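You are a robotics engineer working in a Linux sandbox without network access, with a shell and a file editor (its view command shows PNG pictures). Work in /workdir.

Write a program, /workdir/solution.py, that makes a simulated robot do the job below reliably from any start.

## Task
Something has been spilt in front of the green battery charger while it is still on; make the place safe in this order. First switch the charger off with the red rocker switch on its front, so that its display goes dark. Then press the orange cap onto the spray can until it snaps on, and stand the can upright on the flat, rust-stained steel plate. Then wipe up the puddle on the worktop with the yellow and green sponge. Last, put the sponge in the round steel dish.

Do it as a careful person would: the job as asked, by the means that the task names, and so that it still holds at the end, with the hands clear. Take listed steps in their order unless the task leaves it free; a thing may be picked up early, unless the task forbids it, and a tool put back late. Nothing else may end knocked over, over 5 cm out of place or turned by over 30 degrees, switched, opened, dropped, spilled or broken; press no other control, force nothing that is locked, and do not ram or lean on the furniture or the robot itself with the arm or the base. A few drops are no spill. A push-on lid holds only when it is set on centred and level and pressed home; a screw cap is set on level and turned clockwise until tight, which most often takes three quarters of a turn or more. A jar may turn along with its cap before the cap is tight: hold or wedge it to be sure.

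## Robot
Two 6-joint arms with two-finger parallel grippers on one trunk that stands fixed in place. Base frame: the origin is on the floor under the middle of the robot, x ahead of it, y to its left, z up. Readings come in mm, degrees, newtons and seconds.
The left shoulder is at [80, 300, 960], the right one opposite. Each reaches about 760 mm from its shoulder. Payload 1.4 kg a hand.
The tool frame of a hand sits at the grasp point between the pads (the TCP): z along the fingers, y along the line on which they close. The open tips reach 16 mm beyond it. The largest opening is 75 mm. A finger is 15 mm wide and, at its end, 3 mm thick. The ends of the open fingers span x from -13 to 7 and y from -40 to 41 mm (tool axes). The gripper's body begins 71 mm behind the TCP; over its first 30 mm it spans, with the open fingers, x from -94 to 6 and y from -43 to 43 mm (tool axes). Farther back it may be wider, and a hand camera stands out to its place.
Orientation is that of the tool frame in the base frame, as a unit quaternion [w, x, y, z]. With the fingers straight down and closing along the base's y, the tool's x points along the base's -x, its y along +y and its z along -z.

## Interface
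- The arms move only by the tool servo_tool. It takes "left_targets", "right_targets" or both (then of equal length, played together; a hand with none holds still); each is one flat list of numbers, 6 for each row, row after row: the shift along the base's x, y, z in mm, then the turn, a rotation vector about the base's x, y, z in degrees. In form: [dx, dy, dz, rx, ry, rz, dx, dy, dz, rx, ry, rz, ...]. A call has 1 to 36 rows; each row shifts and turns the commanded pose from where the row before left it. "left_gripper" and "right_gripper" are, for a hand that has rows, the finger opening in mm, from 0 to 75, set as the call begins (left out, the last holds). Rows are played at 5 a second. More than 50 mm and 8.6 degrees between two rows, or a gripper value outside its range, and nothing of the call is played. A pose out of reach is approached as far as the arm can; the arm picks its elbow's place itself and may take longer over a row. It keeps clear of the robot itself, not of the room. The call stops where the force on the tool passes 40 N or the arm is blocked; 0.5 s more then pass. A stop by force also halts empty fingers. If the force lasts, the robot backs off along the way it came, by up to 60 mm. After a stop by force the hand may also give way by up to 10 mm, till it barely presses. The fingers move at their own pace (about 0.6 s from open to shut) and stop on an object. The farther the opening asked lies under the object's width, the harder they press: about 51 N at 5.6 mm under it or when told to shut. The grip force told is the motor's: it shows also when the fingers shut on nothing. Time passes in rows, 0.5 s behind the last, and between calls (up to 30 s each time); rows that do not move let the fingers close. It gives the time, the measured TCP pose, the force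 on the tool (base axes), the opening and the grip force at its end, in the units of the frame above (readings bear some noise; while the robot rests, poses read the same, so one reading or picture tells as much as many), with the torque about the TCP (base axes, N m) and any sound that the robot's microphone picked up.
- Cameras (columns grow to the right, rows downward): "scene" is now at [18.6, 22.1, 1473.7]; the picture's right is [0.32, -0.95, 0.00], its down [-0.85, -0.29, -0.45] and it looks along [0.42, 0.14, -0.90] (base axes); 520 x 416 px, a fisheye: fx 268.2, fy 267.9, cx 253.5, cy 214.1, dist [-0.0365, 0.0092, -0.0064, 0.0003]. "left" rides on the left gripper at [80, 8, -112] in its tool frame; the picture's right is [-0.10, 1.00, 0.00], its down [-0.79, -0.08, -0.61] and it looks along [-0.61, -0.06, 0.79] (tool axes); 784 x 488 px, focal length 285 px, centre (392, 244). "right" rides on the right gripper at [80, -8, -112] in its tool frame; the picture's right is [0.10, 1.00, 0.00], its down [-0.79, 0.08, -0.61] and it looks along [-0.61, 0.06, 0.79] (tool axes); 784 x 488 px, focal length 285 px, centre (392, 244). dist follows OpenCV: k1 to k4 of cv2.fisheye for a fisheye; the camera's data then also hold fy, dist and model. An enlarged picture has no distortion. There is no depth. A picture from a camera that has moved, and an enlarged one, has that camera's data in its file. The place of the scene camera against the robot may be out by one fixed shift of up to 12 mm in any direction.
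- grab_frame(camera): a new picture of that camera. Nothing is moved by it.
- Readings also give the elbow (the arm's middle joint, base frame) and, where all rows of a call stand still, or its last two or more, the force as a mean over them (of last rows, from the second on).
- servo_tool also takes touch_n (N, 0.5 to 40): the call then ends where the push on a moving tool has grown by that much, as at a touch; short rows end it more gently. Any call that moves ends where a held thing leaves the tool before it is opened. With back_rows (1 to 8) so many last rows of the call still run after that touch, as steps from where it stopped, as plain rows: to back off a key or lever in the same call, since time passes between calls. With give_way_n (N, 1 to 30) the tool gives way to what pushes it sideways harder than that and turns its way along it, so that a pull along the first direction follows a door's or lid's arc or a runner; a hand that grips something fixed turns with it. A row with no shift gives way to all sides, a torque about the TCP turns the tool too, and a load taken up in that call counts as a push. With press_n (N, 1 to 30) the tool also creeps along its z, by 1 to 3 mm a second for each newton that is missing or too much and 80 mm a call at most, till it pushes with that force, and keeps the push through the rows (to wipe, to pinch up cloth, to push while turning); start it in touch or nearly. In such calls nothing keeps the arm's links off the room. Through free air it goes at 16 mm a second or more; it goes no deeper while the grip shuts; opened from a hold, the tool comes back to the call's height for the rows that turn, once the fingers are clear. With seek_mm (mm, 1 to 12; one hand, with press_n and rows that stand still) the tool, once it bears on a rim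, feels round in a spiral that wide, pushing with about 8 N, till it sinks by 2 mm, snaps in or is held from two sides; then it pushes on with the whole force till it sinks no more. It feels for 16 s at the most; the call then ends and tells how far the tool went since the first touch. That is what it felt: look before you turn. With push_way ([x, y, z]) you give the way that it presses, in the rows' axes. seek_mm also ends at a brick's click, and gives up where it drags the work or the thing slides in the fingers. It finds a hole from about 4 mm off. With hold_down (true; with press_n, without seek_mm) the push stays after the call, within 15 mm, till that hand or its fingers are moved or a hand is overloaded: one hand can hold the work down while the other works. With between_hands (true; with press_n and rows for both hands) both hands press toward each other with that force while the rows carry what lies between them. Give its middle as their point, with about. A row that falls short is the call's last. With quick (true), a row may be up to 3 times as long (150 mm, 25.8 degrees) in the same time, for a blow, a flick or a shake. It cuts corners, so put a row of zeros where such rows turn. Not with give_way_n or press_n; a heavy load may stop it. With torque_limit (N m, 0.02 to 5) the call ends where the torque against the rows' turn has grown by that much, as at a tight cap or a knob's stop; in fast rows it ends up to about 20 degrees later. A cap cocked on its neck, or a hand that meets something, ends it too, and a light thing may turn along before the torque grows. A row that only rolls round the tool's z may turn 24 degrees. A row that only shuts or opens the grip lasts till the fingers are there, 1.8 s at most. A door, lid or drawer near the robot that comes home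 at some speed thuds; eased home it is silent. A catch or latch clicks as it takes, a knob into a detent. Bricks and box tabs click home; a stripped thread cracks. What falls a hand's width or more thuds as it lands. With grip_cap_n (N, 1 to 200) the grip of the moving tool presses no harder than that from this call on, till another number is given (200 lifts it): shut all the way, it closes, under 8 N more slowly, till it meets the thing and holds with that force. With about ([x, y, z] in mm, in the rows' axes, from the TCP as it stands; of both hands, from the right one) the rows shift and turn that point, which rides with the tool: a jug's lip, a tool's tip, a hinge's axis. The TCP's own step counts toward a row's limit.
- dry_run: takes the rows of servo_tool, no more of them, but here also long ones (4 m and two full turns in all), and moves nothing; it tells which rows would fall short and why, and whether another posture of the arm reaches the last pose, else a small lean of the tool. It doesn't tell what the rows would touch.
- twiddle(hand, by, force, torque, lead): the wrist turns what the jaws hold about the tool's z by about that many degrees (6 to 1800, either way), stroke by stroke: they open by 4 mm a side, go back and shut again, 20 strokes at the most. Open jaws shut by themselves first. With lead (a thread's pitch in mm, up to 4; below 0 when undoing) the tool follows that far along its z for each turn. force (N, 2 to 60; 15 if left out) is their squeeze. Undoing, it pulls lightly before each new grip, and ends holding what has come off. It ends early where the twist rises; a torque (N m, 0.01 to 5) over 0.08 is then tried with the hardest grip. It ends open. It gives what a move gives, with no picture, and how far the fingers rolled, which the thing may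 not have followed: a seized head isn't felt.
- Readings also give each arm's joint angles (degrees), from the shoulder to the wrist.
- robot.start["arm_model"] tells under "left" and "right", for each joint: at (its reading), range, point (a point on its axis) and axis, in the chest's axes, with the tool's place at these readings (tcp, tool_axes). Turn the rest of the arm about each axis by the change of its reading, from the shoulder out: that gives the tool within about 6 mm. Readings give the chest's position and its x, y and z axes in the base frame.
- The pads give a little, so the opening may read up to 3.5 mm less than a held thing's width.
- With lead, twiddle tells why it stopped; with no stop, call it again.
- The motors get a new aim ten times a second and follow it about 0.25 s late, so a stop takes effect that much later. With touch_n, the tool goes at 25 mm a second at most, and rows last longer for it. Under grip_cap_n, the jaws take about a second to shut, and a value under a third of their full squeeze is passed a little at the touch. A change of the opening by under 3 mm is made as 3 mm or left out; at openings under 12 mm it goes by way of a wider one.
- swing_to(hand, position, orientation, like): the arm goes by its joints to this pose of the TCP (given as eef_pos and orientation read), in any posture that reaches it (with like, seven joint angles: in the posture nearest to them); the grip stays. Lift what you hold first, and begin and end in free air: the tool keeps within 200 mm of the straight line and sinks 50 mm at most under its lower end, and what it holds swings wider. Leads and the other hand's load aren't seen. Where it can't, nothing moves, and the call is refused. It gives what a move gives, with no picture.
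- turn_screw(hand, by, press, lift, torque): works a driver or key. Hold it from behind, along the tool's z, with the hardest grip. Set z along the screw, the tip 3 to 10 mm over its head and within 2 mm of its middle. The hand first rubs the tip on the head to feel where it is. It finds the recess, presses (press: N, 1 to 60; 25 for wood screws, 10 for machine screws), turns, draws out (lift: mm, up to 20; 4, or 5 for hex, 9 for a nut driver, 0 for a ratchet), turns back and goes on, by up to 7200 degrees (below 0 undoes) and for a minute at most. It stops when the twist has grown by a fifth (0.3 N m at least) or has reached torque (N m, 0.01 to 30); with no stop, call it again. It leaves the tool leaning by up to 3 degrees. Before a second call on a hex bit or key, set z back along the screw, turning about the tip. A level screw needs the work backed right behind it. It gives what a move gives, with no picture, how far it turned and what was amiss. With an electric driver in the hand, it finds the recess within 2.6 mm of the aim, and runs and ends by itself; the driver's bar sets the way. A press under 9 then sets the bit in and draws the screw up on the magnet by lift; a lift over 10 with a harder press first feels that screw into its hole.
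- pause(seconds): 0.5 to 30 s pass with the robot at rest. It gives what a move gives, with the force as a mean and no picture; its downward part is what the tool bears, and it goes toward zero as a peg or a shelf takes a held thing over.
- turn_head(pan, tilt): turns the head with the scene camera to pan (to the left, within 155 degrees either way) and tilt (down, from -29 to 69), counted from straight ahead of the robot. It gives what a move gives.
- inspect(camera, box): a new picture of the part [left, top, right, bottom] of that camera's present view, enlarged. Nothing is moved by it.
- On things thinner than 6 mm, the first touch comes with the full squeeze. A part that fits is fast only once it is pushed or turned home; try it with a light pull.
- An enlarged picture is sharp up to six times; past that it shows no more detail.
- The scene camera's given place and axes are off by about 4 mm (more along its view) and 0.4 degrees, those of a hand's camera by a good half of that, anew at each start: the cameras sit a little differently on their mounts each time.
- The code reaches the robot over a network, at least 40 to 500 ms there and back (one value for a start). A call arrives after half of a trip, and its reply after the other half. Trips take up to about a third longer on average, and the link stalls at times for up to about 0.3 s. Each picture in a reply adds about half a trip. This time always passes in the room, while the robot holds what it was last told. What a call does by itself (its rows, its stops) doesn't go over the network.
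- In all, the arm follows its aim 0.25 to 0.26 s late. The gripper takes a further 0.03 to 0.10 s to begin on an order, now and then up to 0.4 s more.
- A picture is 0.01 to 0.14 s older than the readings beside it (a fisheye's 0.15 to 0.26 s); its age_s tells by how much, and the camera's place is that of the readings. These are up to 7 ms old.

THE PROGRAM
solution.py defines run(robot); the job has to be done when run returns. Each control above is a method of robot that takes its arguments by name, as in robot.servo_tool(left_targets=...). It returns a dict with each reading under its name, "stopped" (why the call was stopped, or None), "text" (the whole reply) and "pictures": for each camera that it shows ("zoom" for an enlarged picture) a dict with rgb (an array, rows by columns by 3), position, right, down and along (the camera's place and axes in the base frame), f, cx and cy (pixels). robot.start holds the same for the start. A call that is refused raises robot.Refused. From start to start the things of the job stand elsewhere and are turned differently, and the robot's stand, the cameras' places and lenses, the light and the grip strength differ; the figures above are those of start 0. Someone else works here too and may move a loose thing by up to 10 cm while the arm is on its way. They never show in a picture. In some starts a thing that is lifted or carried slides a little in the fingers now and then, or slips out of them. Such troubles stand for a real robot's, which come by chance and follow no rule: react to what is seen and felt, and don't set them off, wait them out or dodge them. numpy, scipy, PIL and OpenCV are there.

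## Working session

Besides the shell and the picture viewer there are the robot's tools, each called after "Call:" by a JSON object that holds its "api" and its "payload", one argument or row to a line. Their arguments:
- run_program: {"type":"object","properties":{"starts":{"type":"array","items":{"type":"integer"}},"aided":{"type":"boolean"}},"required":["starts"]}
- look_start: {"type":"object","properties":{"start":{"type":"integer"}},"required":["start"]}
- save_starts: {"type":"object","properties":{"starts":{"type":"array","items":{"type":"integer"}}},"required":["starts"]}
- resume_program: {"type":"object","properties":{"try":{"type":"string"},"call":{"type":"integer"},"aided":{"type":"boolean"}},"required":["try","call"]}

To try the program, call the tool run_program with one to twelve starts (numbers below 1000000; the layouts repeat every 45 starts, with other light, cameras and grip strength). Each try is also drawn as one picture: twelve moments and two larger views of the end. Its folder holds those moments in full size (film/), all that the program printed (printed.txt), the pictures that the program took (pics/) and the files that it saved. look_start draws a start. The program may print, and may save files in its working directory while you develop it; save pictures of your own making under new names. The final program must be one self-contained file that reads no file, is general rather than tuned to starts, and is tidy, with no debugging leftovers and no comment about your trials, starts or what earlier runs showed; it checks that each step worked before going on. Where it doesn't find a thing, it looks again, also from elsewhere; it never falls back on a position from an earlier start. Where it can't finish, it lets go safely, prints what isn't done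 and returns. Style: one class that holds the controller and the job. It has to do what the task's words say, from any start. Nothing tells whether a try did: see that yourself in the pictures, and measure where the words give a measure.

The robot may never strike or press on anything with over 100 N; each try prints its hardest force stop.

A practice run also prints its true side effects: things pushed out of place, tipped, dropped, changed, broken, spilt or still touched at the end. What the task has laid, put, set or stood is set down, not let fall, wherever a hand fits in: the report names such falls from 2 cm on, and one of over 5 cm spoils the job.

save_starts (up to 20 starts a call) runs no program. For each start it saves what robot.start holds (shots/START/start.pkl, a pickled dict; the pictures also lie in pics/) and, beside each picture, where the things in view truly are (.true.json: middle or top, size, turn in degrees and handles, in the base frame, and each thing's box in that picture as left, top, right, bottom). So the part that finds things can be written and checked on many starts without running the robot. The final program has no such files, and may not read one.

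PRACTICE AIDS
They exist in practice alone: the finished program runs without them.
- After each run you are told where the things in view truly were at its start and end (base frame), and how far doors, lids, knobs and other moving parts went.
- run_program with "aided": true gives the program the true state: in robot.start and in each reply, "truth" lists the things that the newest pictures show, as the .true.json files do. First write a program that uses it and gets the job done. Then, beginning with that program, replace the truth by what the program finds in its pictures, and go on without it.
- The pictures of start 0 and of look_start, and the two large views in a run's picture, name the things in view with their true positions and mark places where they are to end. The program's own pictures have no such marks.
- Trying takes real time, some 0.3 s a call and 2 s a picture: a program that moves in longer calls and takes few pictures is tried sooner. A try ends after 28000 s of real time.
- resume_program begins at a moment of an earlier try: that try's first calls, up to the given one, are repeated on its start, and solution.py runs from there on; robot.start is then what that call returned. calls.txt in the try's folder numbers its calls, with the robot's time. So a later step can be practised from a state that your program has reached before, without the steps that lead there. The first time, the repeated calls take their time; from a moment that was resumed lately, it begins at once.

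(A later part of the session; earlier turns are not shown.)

Call:
{"api": "run_program", "payload": {
  "starts": [56,43,33,63,35,51,40,24,26,29,31,34]
}}

```text
start 56: the program ran to its end; ended at 317 s after 187 calls; force stops 0; side effects: lubricant can tipped; lubricant can on the floor; sponge was laid on the spill, not wiped over it; picture: runs/032_start56/film.png
truly, at the start (base frame, mm): charger switch middle [669.0, 130.0, 979.0], turned to 12.0 degrees (shut -12.0, open 12.0); brake cleaner can middle [502.0, 204.0, 991.0], turned -92.0 degrees; steel plate middle [570.0, 315.0, 916.0], turned 0.0 degrees; sponge middle [606.0, -261.0, 926.0]; steel parts dish middle [612.0, -424.0, 931.0], turned 7.0 degrees; lid middle [550.0, 90.0, 933.0], turned -90.0 degrees; socket case lid middle [621.0, 584.0, 920.0], turned to -0.0 degrees (shut 180.0, open 0.0); sixth drawer middle [660.0, 530.0, 757.0], slid to 0.0 (shut 0.0, open 420.0); battery charger middle [750.0, 190.0, 997.0], turned -90.0 degrees; eighth drawer middle [660.0, -555.0, 757.0], slid to 0.0 (shut 0.0, open 420.0); black charger lead middle [780.0, 186.0, 915.0]; red charger lead middle [767.0, 137.0, 921.0]; seventh drawer middle [660.0, -1.0, 757.0], slid to 0.0 (shut 0.0, open 420.0); 13 mm wrench middle [816.0, -210.0, 914.0], turned 10.0 degrees; air chuck middle [775.0, -542.0, 919.0], turned -180.0 degrees; air hose middle [841.0, -375.0, 916.0]
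truly, at the end (base frame, mm): charger switch middle [669.0, 130.0, 977.0], turned to -11.9 degrees (shut -12.0, open 12.0); brake cleaner can middle [220.0, 527.0, 33.0], turned 34.0 degrees; steel plate middle [570.0, 315.0, 916.0], turned 0.0 degrees; sponge middle [606.0, -261.0, 926.0]; steel parts dish middle [612.0, -424.0, 931.0], turned 7.0 degrees; socket case lid middle [621.0, 584.0, 920.0], turned to -0.0 degrees (shut 180.0, open 0.0)
truly, parts that move: charger switch turns from -12 (shut) to 12 (open) degrees: 12 at the start, -11.9 to 12 on the way, -11.9 at the end; socket case lid turns from 180 (shut) to 0 (open) degrees: -0 at the start, -0 to -0 on the way, -0 at the end; sixth drawer slides from 0 (shut) to 420 (open) mm: 0 at the start, 0 to 0 on the way, 0 at the end; eighth drawer slides from 0 (shut) to 420 (open) mm: 0 at the start, 0 to 0 on the way, 0 at the end; seventh drawer slides from 0 (shut) to 420 (open) mm: 0 at the start, 0 to 0 on the way, 0 at the end
Trouble: the left hand does not get to its place.
Trouble: the left hand does not get to its place.
Trouble: the left hand does not get to its place.
Trouble: the left hand does not get to its place.
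Trouble: the left hand does not get to its place.
Not done: press the cap onto the can; stand the can on the plate; wipe up the puddle; put the sponge in the dish.

start 43: the program ran to its end; ended at 358 s after 183 calls; force stops 0; side effects: none; picture: runs/032_start43/film.png
truly, at the start (base frame, mm): charger switch middle [719.0, 180.0, 979.0], turned to 12.0 degrees (shut -12.0, open 12.0); brake cleaner can middle [561.0, 261.0, 991.0], turned -5.0 degrees; steel plate middle [620.0, 365.0, 916.0], turned 0.0 degrees; sponge middle [545.0, -323.0, 926.0]; steel parts dish middle [714.0, -304.0, 931.0], turned -169.0 degrees; lid middle [600.0, 140.0, 933.0], turned -90.0 degrees; eighth drawer middle [710.0, -505.0, 757.0], slid to 0.0 (shut 0.0, open 420.0)
truly, at the end (base frame, mm): charger switch middle [719.0, 180.0, 977.0], turned to -12.0 degrees (shut -12.0, open 12.0); brake cleaner can middle [626.0, 367.0, 1003.0], turned 7.0 degrees; steel plate middle [620.0, 365.0, 916.0], turned 0.0 degrees; sponge middle [723.0, -303.0, 940.0]; steel parts dish middle [714.0, -304.0, 931.0], turned -169.0 degrees; lid middle [626.0, 367.0, 1075.0], turned -78.0 degrees
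truly, parts that move: charger switch turns from -12 (shut) to 12 (open) degrees: 12 at the start, -12 to 12 on the way, -12 at the end; eighth drawer slides from 0 (shut) to 420 (open) mm: 0 at the start, 0 to 0 on the way, 0 at the end; seventh drawer slides from 0 (shut) to 420 (open) mm: 0 at the start, 0 to 0 on the way, 0 at the end; socket case lid turns from 180 (shut) to 0 (open) degrees: -0 at the start, -0 to -0 on the way, -0 at the end; sixth drawer slides from 0 (shut) to 420 (open) mm: 0 at the start, 0 to 0 on the way, 0 at the end; nail slides from 0 (shut) to 32 (open) mm: 0 at the start, 0 to 0 on the way, 0 at the end; test button slides from 0 (shut) to 2 (open) mm: -0 at the start, -0 to -0 on the way, -0 at the end; light button slides from 0 (shut) to 2 (open) mm: -0 at the start, -0 to -0 on the way, -0 at the end
The job is done.

start 33: the program ran to its end; ended at 288 s after 178 calls; force stops 0; side effects: none; picture: runs/032_start33/film.png
truly, at the start (base frame, mm): charger switch middle [619.0, 180.0, 979.0], turned to 12.0 degrees (shut -12.0, open 12.0); brake cleaner can middle [562.0, 241.0, 991.0], turned 15.0 degrees; steel plate middle [520.0, 365.0, 916.0], turned 0.0 degrees; sponge middle [485.0, -329.0, 926.0]; steel parts dish middle [610.0, -280.0, 931.0], turned -90.0 degrees; lid middle [500.0, 140.0, 933.0], turned -90.0 degrees; eighth drawer middle [610.0, -505.0, 757.0], slid to 0.0 (shut 0.0, open 420.0); battery charger middle [700.0, 240.0, 997.0], turned -90.0 degrees; seventh drawer middle [610.0, 49.0, 757.0], slid to 0.0 (shut 0.0, open 420.0); red charger lead middle [717.0, 187.0, 921.0]; socket case lid middle [571.0, 634.0, 920.0], turned to -0.0 degrees (shut 180.0, open 0.0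); black charger lead middle [730.0, 236.0, 915.0]; sixth drawer middle [610.0, 580.0, 757.0], slid to 0.0 (shut 0.0, open 420.0)
truly, at the end (base frame, mm): charger switch middle [619.0, 180.0, 977.0], turned to -12.0 degrees (shut -12.0, open 12.0); brake cleaner can middle [529.0, 373.0, 1003.0], turned 28.0 degrees; steel plate middle [520.0, 365.0, 916.0], turned 0.0 degrees; sponge middle [611.0, -272.0, 940.0]; steel parts dish middle [610.0, -280.0, 931.0], turned -90.0 degrees; lid middle [529.0, 373.0, 1075.0], turned -64.0 degrees; socket case lid middle [571.0, 634.0, 920.0], turned to -0.0 degrees (shut 180.0, open 0.0)
truly, parts that move: charger switch turns from -12 (shut) to 12 (open) degrees: 12 at the start, -12 to 12 on the way, -12 at the end; eighth drawer slides from 0 (shut) to 420 (open) mm: 0 at the start, 0 to 0 on the way, 0 at the end; seventh drawer slides from 0 (shut) to 420 (open) mm: 0 at the start, 0 to 0 on the way, 0 at the end; socket case lid turns from 180 (shut) to 0 (open) degrees: -0 at the start, -0 to -0 on the way, -0 at the end; sixth drawer slides from 0 (shut) to 420 (open) mm: 0 at the start, 0 to 0 on the way, 0 at the end; nail slides from 0 (shut) to 32 (open) mm: 0 at the start, 0 to 0 on the way, 0 at the end; test button slides from 0 (shut) to 2 (open) mm: -0 at the start, -0 to -0 on the way, -0 at the end; light button slides from 0 (shut) to 2 (open) mm: -0 at the start, -0 to -0 on the way, -0 at the end
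The job is done.

start 63: the program ran to its end; ended at 284 s after 177 calls; force stops 0; side effects: none; picture: runs/032_start63/film.png
truly, at the start (base frame, mm): charger switch middle [619.0, 130.0, 979.0], turned to 12.0 degrees (shut -12.0, open 12.0); brake cleaner can middle [547.0, 173.0, 991.0], turned -172.0 degrees; steel plate middle [526.0, 317.0, 916.0], turned -179.0 degrees; sponge middle [584.0, -261.0, 926.0]; steel parts dish middle [572.0, -413.0, 931.0], turned -94.0 degrees; lid middle [500.0, 90.0, 933.0], turned -90.0 degrees; socket case lid middle [571.0, 584.0, 920.0], turned to -0.0 degrees (shut 180.0, open 0.0); sixth drawer middle [610.0, 530.0, 757.0], slid to 0.0 (shut 0.0, open 420.0); eighth drawer middle [610.0, -555.0, 757.0], slid to 0.0 (shut 0.0, open 420.0); battery charger middle [700.0, 190.0, 997.0], turned -90.0 degrees; black charger lead middle [730.0, 186.0, 915.0]; red charger lead middle [717.0, 137.0, 921.0]; seventh drawer middle [610.0, -1.0, 757.0], slid to 0.0 (shut 0.0, open 420.0)
truly, at the end (base frame, mm): charger switch middle [619.0, 130.0, 977.0], turned to -12.0 degrees (shut -12.0, open 12.0); brake cleaner can middle [531.0, 325.0, 1003.0], turned -153.0 degrees; steel plate middle [526.0, 317.0, 916.0], turned -179.0 degrees; sponge middle [577.0, -415.0, 940.0]; steel parts dish middle [572.0, -413.0, 931.0], turned -94.0 degrees; lid middle [531.0, 325.0, 1075.0], turned -90.0 degrees; socket case lid middle [571.0, 584.0, 920.0], turned to -0.0 degrees (shut 180.0, open 0.0)
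truly, parts that move: charger switch turns from -12 (shut) to 12 (open) degrees: 12 at the start, -12 to 12 on the way, -12 at the end; socket case lid turns from 180 (shut) to 0 (open) degrees: -0 at the start, -0 to -0 on the way, -0 at the end; sixth drawer slides from 0 (shut) to 420 (open) mm: 0 at the start, 0 to 0 on the way, 0 at the end; eighth drawer slides from 0 (shut) to 420 (open) mm: 0 at the start, 0 to 0 on the way, 0 at the end; seventh drawer slides from 0 (shut) to 420 (open) mm: 0 at the start, 0 to 0 on the way, 0 at the end; nail slides from 0 (shut) to 32 (open) mm: 0 at the start, 0 to 0 on the way, 0 at the end; boost switch turns from -12 (shut) to 12 (open) degrees: -12 at the start, -12 to -12 on the way, -12 at the end; test button slides from 0 (shut) to 2 (open) mm: -0 at the start, -0 to -0 on the way, -0 at the end
The job is done.

start 35: the program ran to its end; ended at 338 s after 216 calls; force stops 0; side effects: none; picture: runs/032_start35/film.png
truly, at the start (base frame, mm): charger switch middle [719.0, 230.0, 979.0], turned to 12.0 degrees (shut -12.0, open 12.0); brake cleaner can middle [667.0, 284.0, 991.0], turned -125.0 degrees; steel plate middle [620.0, 415.0, 916.0], turned 0.0 degrees; sponge middle [544.0, -125.0, 926.0]; steel parts dish middle [590.0, -281.0, 931.0], turned 162.0 degrees; lid middle [600.0, 190.0, 933.0], turned -90.0 degrees; eighth drawer middle [710.0, -455.0, 757.0], slid to 0.0 (shut 0.0, open 420.0); seventh drawer middle [710.0, 99.0, 757.0], slid to 0.0 (shut 0.0, open 420.0); battery charger middle [800.0, 290.0, 997.0], turned -90.0 degrees; red charger lead middle [817.0, 237.0, 921.0]; black charger lead middle [830.0, 286.0, 915.0]
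truly, at the end (base frame, mm): charger switch middle [719.0, 230.0, 977.0], turned to -12.0 degrees (shut -12.0, open 12.0); brake cleaner can middle [625.0, 413.0, 1003.0], turned -112.0 degrees; steel plate middle [620.0, 415.0, 916.0], turned 0.0 degrees; sponge middle [597.0, -275.0, 940.0]; steel parts dish middle [590.0, -281.0, 931.0], turned 162.0 degrees; lid middle [625.0, 413.0, 1075.0], turned -69.0 degrees
truly, parts that move: charger switch turns from -12 (shut) to 12 (open) degrees: 12 at the start, -12 to 12 on the way, -12 at the end; eighth drawer slides from 0 (shut) to 420 (open) mm: 0 at the start, 0 to 0 on the way, 0 at the end; seventh drawer slides from 0 (shut) to 420 (open) mm: 0 at the start, 0 to 0 on the way, 0 at the end; socket case lid turns from 180 (shut) to 0 (open) degrees: -0 at the start, -0 to -0 on the way, -0 at the end; nail slides from 0 (shut) to 32 (open) mm: 0 at the start, 0 to 0 on the way, 0 at the end; sixth drawer slides from 0 (shut) to 420 (open) mm: 0 at the start, 0 to 0 on the way, 0 at the end; test button slides from 0 (shut) to 2 (open) mm: -0 at the start, -0 to -0 on the way, -0 at the end; light button slides from 0 (shut) to 2 (open) mm: -0 at the start, -0 to -0 on the way, -0 at the end
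Trouble: the right arm does not reach so far.
Trouble: the sponge is not in the dish.
Trouble: there is no free way to the sponge.
Trouble: there is no free way to the sponge.
Trouble: there is no free way to the sponge.
Trouble: there is no free way to the sponge.
Not done: put the sponge in the dish.

start 51: the program ran to its end; ended at 356 s after 181 calls; force stops 0; side effects: none; picture: runs/032_start51/film.png
truly, at the start (base frame, mm): charger switch middle [669.0, 130.0, 979.0], turned to 12.0 degrees (shut -12.0, open 12.0); brake cleaner can middle [501.0, 175.0, 991.0], turned 179.0 degrees; steel plate middle [570.0, 315.0, 916.0], turned 0.0 degrees; sponge middle [574.0, -253.0, 926.0]; steel parts dish middle [576.0, -410.0, 931.0], turned 171.0 degrees; lid middle [550.0, 90.0, 933.0], turned -90.0 degrees; socket case lid middle [621.0, 584.0, 920.0], turned to -0.0 degrees (shut 180.0, open 0.0); sixth drawer middle [660.0, 530.0, 757.0], slid to 0.0 (shut 0.0, open 420.0); battery charger middle [750.0, 190.0, 997.0], turned -90.0 degrees; eighth drawer middle [660.0, -555.0, 757.0], slid to 0.0 (shut 0.0, open 420.0); black charger lead middle [780.0, 186.0, 915.0]; red charger lead middle [767.0, 137.0, 921.0]; seventh drawer middle [660.0, -1.0, 757.0], slid to 0.0 (shut 0.0, open 420.0); 13 mm wrench middle [816.0, -210.0, 914.0], turned 10.0 degrees; air chuck middle [775.0, -542.0, 919.0], turned -180.0 degrees
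truly, at the end (base frame, mm): charger switch middle [669.0, 130.0, 977.0], turned to -12.0 degrees (shut -12.0, open 12.0); brake cleaner can middle [576.0, 312.0, 1003.0], turned -168.0 degrees; steel plate middle [570.0, 315.0, 916.0], turned 0.0 degrees; sponge middle [578.0, -408.0, 940.0]; steel parts dish middle [576.0, -410.0, 931.0], turned 171.0 degrees; lid middle [576.0, 312.0, 1075.0], turned -126.0 degrees; socket case lid middle [621.0, 584.0, 920.0], turned to -0.0 degrees (shut 180.0, open 0.0)
truly, parts that move: charger switch turns from -12 (shut) to 12 (open) degrees: 12 at the start, -12 to 12 on the way, -12 at the end; socket case lid turns from 180 (shut) to 0 (open) degrees: -0 at the start, -0 to -0 on the way, -0 at the end; sixth drawer slides from 0 (shut) to 420 (open) mm: 0 at the start, 0 to 0 on the way, 0 at the end; eighth drawer slides from 0 (shut) to 420 (open) mm: 0 at the start, 0 to 0 on the way, 0 at the end; seventh drawer slides from 0 (shut) to 420 (open) mm: 0 at the start, 0 to 0 on the way, 0 at the end; nail slides from 0 (shut) to 32 (open) mm: 0 at the start, 0 to 0 on the way, 0 at the end; test button slides from 0 (shut) to 2 (open) mm: -0 at the start, -0 to -0 on the way, -0 at the end; light button slides from 0 (shut) to 2 (open) mm: -0 at the start, -0 to -0 on the way, -0 at the end
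The job is done.

start 40: the program ran to its end; ended at 244 s after 150 calls; force stops 0; side effects: none; picture: runs/032_start40/film.png
truly, at the start (base frame, mm): charger switch middle [719.0, 230.0, 979.0], turned to 12.0 degrees (shut -12.0, open 12.0); brake cleaner can middle [658.0, 299.0, 991.0], turned -8.0 degrees; steel plate middle [620.0, 415.0, 916.0], turned 0.0 degrees; sponge middle [570.0, -209.0, 926.0]; steel parts dish middle [711.0, -354.0, 931.0], turned -91.0 degrees; lid middle [600.0, 190.0, 933.0], turned -90.0 degrees; eighth drawer middle [710.0, -455.0, 757.0], slid to 0.0 (shut 0.0, open 420.0); seventh drawer middle [710.0, 99.0, 757.0], slid to 0.0 (shut 0.0, open 420.0); battery charger middle [800.0, 290.0, 997.0], turned -90.0 degrees; red charger lead middle [817.0, 237.0, 921.0]
truly, at the end (base frame, mm): charger switch middle [719.0, 230.0, 977.0], turned to -12.0 degrees (shut -12.0, open 12.0); brake cleaner can middle [622.0, 413.0, 1003.0], turned 4.0 degrees; steel plate middle [620.0, 415.0, 916.0], turned 0.0 degrees; sponge middle [712.0, -358.0, 940.0]; steel parts dish middle [711.0, -354.0, 931.0], turned -91.0 degrees; lid middle [622.0, 413.0, 1075.0], turned -68.0 degrees
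truly, parts that move: charger switch turns from -12 (shut) to 12 (open) degrees: 12 at the start, -12 to 12 on the way, -12 at the end; eighth drawer slides from 0 (shut) to 420 (open) mm: 0 at the start, 0 to 0 on the way, 0 at the end; seventh drawer slides from 0 (shut) to 420 (open) mm: 0 at the start, 0 to 0 on the way, 0 at the end; socket case lid turns from 180 (shut) to 0 (open) degrees: -0 at the start, -0 to -0 on the way, -0 at the end; nail slides from 0 (shut) to 32 (open) mm: 0 at the start, 0 to 0 on the way, 0 at the end; sixth drawer slides from 0 (shut) to 420 (open) mm: 0 at the start, 0 to 0 on the way, 0 at the end; test button slides from 0 (shut) to 2 (open) mm: -0 at the start, -0 to -0 on the way, -0 at the end; light button slides from 0 (shut) to 2 (open) mm: -0 at the start, -0 to -0 on the way, -0 at the end
The job is done.

start 24: the program ran to its end; ended at 305 s after 155 calls; force stops 0; side effects: none; picture: runs/032_start24/film.png
truly, at the start (base frame, mm): charger switch middle [669.0, 180.0, 979.0], turned to 12.0 degrees (shut -12.0, open 12.0); brake cleaner can middle [547.0, 240.0, 991.0], turned -57.0 degrees; steel plate middle [570.0, 365.0, 916.0], turned 0.0 degrees; sponge middle [517.0, -231.0, 926.0]; steel parts dish middle [660.0, -280.0, 931.0], turned -90.0 degrees; lid middle [550.0, 140.0, 933.0], turned -90.0 degrees; eighth drawer middle [660.0, -505.0, 757.0], slid to 0.0 (shut 0.0, open 420.0)
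truly, at the end (base frame, mm): charger switch middle [669.0, 180.0, 977.0], turned to -12.0 degrees (shut -12.0, open 12.0); brake cleaner can middle [574.0, 370.0, 1003.0], turned -72.0 degrees; steel plate middle [570.0, 365.0, 916.0], turned 0.0 degrees; sponge middle [657.0, -279.0, 940.0]; steel parts dish middle [660.0, -280.0, 931.0], turned -90.0 degrees; lid middle [574.0, 370.0, 1075.0], turned -125.0 degrees; socket case lid middle [621.0, 634.0, 920.0], turned to -0.0 degrees (shut 180.0, open 0.0)
truly, parts that move: charger switch turns from -12 (shut) to 12 (open) degrees: 12 at the start, -12 to 12 on the way, -12 at the end; eighth drawer slides from 0 (shut) to 420 (open) mm: 0 at the start, 0 to 0 on the way, 0 at the end; socket case lid turns from 180 (shut) to 0 (open) degrees: -0 at the start, -0 to -0 on the way, -0 at the end; seventh drawer slides from 0 (shut) to 420 (open) mm: 0 at the start, 0 to 0 on the way, 0 at the end; nail slides from 0 (shut) to 32 (open) mm: 0 at the start, 0 to 0 on the way, 0 at the end; sixth drawer slides from 0 (shut) to 420 (open) mm: 0 at the start, 0 to 0 on the way, 0 at the end; test button slides from 0 (shut) to 2 (open) mm: -0 at the start, -0 to -0 on the way, -0 at the end; light button slides from 0 (shut) to 2 (open) mm: -0 at the start, -0 to -0 on the way, -0 at the end
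The job is done.

start 26: the program ran to its end; ended at 254 s after 149 calls; force stops 0; side effects: none; picture: runs/032_start26/film.png
truly, at the start (base frame, mm): charger switch middle [619.0, 180.0, 979.0], turned to 12.0 degrees (shut -12.0, open 12.0); brake cleaner can middle [540.0, 258.0, 991.0], turned 161.0 degrees; steel plate middle [488.0, 379.0, 916.0], turned -1.0 degrees; sponge middle [533.0, -220.0, 926.0]; steel parts dish middle [606.0, -357.0, 931.0], turned -88.0 degrees; lid middle [500.0, 140.0, 933.0], turned -90.0 degrees; eighth drawer middle [610.0, -505.0, 757.0], slid to 0.0 (shut 0.0, open 420.0); battery charger middle [700.0, 240.0, 997.0], turned -90.0 degrees; seventh drawer middle [610.0, 49.0, 757.0], slid to 0.0 (shut 0.0, open 420.0); red charger lead middle [717.0, 187.0, 921.0]; socket case lid middle [571.0, 634.0, 920.0], turned to -0.0 degrees (shut 180.0, open 0.0); black charger lead middle [730.0, 236.0, 915.0]; sixth drawer middle [610.0, 580.0, 757.0], slid to 0.0 (shut 0.0, open 420.0)
truly, at the end (base frame, mm): charger switch middle [619.0, 180.0, 977.0], turned to -12.0 degrees (shut -12.0, open 12.0); brake cleaner can middle [487.0, 388.0, 1003.0], turned 177.0 degrees; steel plate middle [488.0, 379.0, 916.0], turned -1.0 degrees; sponge middle [611.0, -362.0, 940.0]; steel parts dish middle [606.0, -357.0, 931.0], turned -88.0 degrees; lid middle [487.0, 388.0, 1075.0], turned -60.0 degrees; socket case lid middle [571.0, 634.0, 920.0], turned to -0.0 degrees (shut 180.0, open 0.0)
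truly, parts that move: charger switch turns from -12 (shut) to 12 (open) degrees: 12 at the start, -12 to 12 on the way, -12 at the end; eighth drawer slides from 0 (shut) to 420 (open) mm: 0 at the start, 0 to 0 on the way, 0 at the end; seventh drawer slides from 0 (shut) to 420 (open) mm: 0 at the start, 0 to 0 on the way, 0 at the end; socket case lid turns from 180 (shut) to 0 (open) degrees: -0 at the start, -0 to -0 on the way, -0 at the end; sixth drawer slides from 0 (shut) to 420 (open) mm: 0 at the start, 0 to 0 on the way, 0 at the end; nail slides from 0 (shut) to 32 (open) mm: 0 at the start, 0 to 0 on the way, 0 at the end; test button slides from 0 (shut) to 2 (open) mm: -0 at the start, -0 to -0 on the way, -0 at the end; light button slides from 0 (shut) to 2 (open) mm: -0 at the start, -0 to -0 on the way, -0 at the end
The job is done.

start 29: the program ran to its end; ended at 246 s after 157 calls; force stops 0; side effects: none; picture: runs/032_start29/film.png
truly, at the start (base frame, mm): charger switch middle [669.0, 180.0, 979.0], turned to 12.0 degrees (shut -12.0, open 12.0); brake cleaner can middle [592.0, 223.0, 991.0], turned -178.0 degrees; steel plate middle [570.0, 365.0, 916.0], turned 0.0 degrees; sponge middle [505.0, -302.0, 926.0]; steel parts dish middle [660.0, -280.0, 931.0], turned -90.0 degrees; lid middle [550.0, 140.0, 933.0], turned -90.0 degrees; battery charger middle [750.0, 240.0, 997.0], turned -90.0 degrees; seventh drawer middle [660.0, 49.0, 757.0], slid to 0.0 (shut 0.0, open 420.0); red charger lead middle [767.0, 187.0, 921.0]; black charger lead middle [780.0, 236.0, 915.0]; socket case lid middle [621.0, 634.0, 920.0], turned to -0.0 degrees (shut 180.0, open 0.0); sixth drawer middle [660.0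, 580.0, 757.0], slid to 0.0 (shut 0.0, open 420.0); eighth drawer middle [660.0, -505.0, 757.0], slid to 0.0 (shut 0.0, open 420.0); black charger clamp middle [755.0, 33.0, 919.0], turned 180.0 degrees
truly, at the end (base frame, mm): charger switch middle [669.0, 180.0, 977.0], turned to -12.0 degrees (shut -12.0, open 12.0); brake cleaner can middle [584.0, 370.0, 1003.0], turned -156.0 degrees; steel plate middle [570.0, 365.0, 916.0], turned 0.0 degrees; sponge middle [668.0, -282.0, 940.0]; steel parts dish middle [660.0, -280.0, 931.0], turned -90.0 degrees; lid middle [584.0, 370.0, 1075.0], turned -91.0 degrees
truly, parts that move: charger switch turns from -12 (shut) to 12 (open) degrees: 12 at the start, -12 to 12 on the way, -12 at the end; seventh drawer slides from 0 (shut) to 420 (open) mm: 0 at the start, 0 to 0 on the way, 0 at the end; socket case lid turns from 180 (shut) to 0 (open) degrees: -0 at the start, -0 to -0 on the way, -0 at the end; sixth drawer slides from 0 (shut) to 420 (open) mm: 0 at the start, 0 to 0 on the way, 0 at the end; eighth drawer slides from 0 (shut) to 420 (open) mm: 0 at the start, 0 to 0 on the way, 0 at the end; nail slides from 0 (shut) to 32 (open) mm: 0 at the start, 0 to 0 on the way, 0 at the end; test button slides from 0 (shut) to 2 (open) mm: -0 at the start, -0 to -0 on the way, -0 at the end; light button slides from 0 (shut) to 2 (open) mm: -0 at the start, -0 to -0 on the way, -0 at the end
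The job is done.

start 31: the program ran to its end; ended at 324 s after 222 calls; force stops 0; side effects: none; picture: runs/032_start31/film.png
truly, at the start (base frame, mm): charger switch middle [669.0, 180.0, 979.0], turned to 12.0 degrees (shut -12.0, open 12.0); brake cleaner can middle [507.0, 239.0, 991.0], turned 121.0 degrees; steel plate middle [570.0, 365.0, 916.0], turned 0.0 degrees; sponge middle [530.0, -220.0, 926.0]; steel parts dish middle [615.0, -363.0, 931.0], turned -160.0 degrees; lid middle [550.0, 140.0, 933.0], turned -90.0 degrees; eighth drawer middle [660.0, -505.0, 757.0], slid to 0.0 (shut 0.0, open 420.0)
truly, at the end (base frame, mm): charger switch middle [669.0, 180.0, 977.0], turned to -12.0 degrees (shut -12.0, open 12.0); brake cleaner can middle [575.0, 362.0, 1003.0], turned 138.0 degrees; steel plate middle [570.0, 365.0, 916.0], turned 0.0 degrees; sponge middle [608.0, -476.0, 940.0]; steel parts dish middle [602.0, -471.0, 931.0], turned -149.0 degrees; lid middle [575.0, 362.0, 1075.0], turned -111.0 degrees; socket case lid middle [621.0, 634.0, 920.0], turned to -0.0 degrees (shut 180.0, open 0.0)
truly, parts that move: charger switch turns from -12 (shut) to 12 (open) degrees: 12 at the start, -12 to 12 on the way, -12 at the end; eighth drawer slides from 0 (shut) to 420 (open) mm: 0 at the start, 0 to 0 on the way, 0 at the end; socket case lid turns from 180 (shut) to 0 (open) degrees: -0 at the start, -0 to -0 on the way, -0 at the end; seventh drawer slides from 0 (shut) to 420 (open) mm: 0 at the start, 0 to 0 on the way, 0 at the end; nail slides from 0 (shut) to 32 (open) mm: 0 at the start, 0 to 0 on the way, 0 at the end; sixth drawer slides from 0 (shut) to 420 (open) mm: 0 at the start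, 0 to 0 on the way, 0 at the end; test button slides from 0 (shut) to 2 (open) mm: -0 at the start, -0 to -0 on the way, -0 at the end; light button slides from 0 (shut) to 2 (open) mm: -0 at the start, -0 to -0 on the way, -0 at the end
Trouble: the sponge is not in the dish.
The job is done.

start 34: the program ran to its end; ended at 271 s after 154 calls; force stops 0; side effects: none; picture: runs/032_start34/film.png
truly, at the start (base frame, mm): charger switch middle [669.0, 180.0, 979.0], turned to 12.0 degrees (shut -12.0, open 12.0); brake cleaner can middle [576.0, 246.0, 991.0], turned -78.0 degrees; steel plate middle [570.0, 365.0, 916.0], turned 0.0 degrees; sponge middle [502.0, -238.0, 926.0]; steel parts dish middle [650.0, -357.0, 931.0], turned -86.0 degrees; lid middle [550.0, 140.0, 933.0], turned -90.0 degrees; battery charger middle [750.0, 240.0, 997.0], turned -90.0 degrees; seventh drawer middle [660.0, 49.0, 757.0], slid to 0.0 (shut 0.0, open 420.0); red charger lead middle [767.0, 187.0, 921.0]; black charger lead middle [780.0, 236.0, 915.0]; socket case lid middle [621.0, 634.0, 920.0], turned to -0.0 degrees (shut 180.0, open 0.0); sixth drawer middle [660.0, 580.0, 757.0], slid to 0.0 (shut 0.0, open 420.0); eighth drawer middle [660.0, -505.0, 757.0], slid to 0.0 (shut 0.0, open 420.0); black charger clamp middle [755.0, 33.0, 919.0], turned 180.0 degrees
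truly, at the end (base frame, mm): charger switch middle [669.0, 180.0, 977.0], turned to -12.0 degrees (shut -12.0, open 12.0); brake cleaner can middle [574.0, 368.0, 1003.0], turned -65.0 degrees; steel plate middle [570.0, 365.0, 916.0], turned 0.0 degrees; sponge middle [660.0, -358.0, 940.0]; steel parts dish middle [650.0, -357.0, 931.0], turned -86.0 degrees; lid middle [574.0, 368.0, 1075.0], turned -72.0 degrees; socket case lid middle [621.0, 634.0, 920.0], turned to -0.0 degrees (shut 180.0, open 0.0)
truly, parts that move: charger switch turns from -12 (shut) to 12 (open) degrees: 12 at the start, -12 to 12 on the way, -12 at the end; seventh drawer slides from 0 (shut) to 420 (open) mm: 0 at the start, 0 to 0 on the way, 0 at the end; socket case lid turns from 180 (shut) to 0 (open) degrees: -0 at the start, -0 to -0 on the way, -0 at the end; sixth drawer slides from 0 (shut) to 420 (open) mm: 0 at the start, 0 to 0 on the way, 0 at the end; eighth drawer slides from 0 (shut) to 420 (open) mm: 0 at the start, 0 to 0 on the way, 0 at the end; nail slides from 0 (shut) to 32 (open) mm: 0 at the start, 0 to 0 on the way, 0 at the end; test button slides from 0 (shut) to 2 (open) mm: -0 at the start, -0 to -0 on the way, -0 at the end; light button slides from 0 (shut) to 2 (open) mm: -0 at the start, -0 to -0 on the way, -0 at the end
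The job is done.
```

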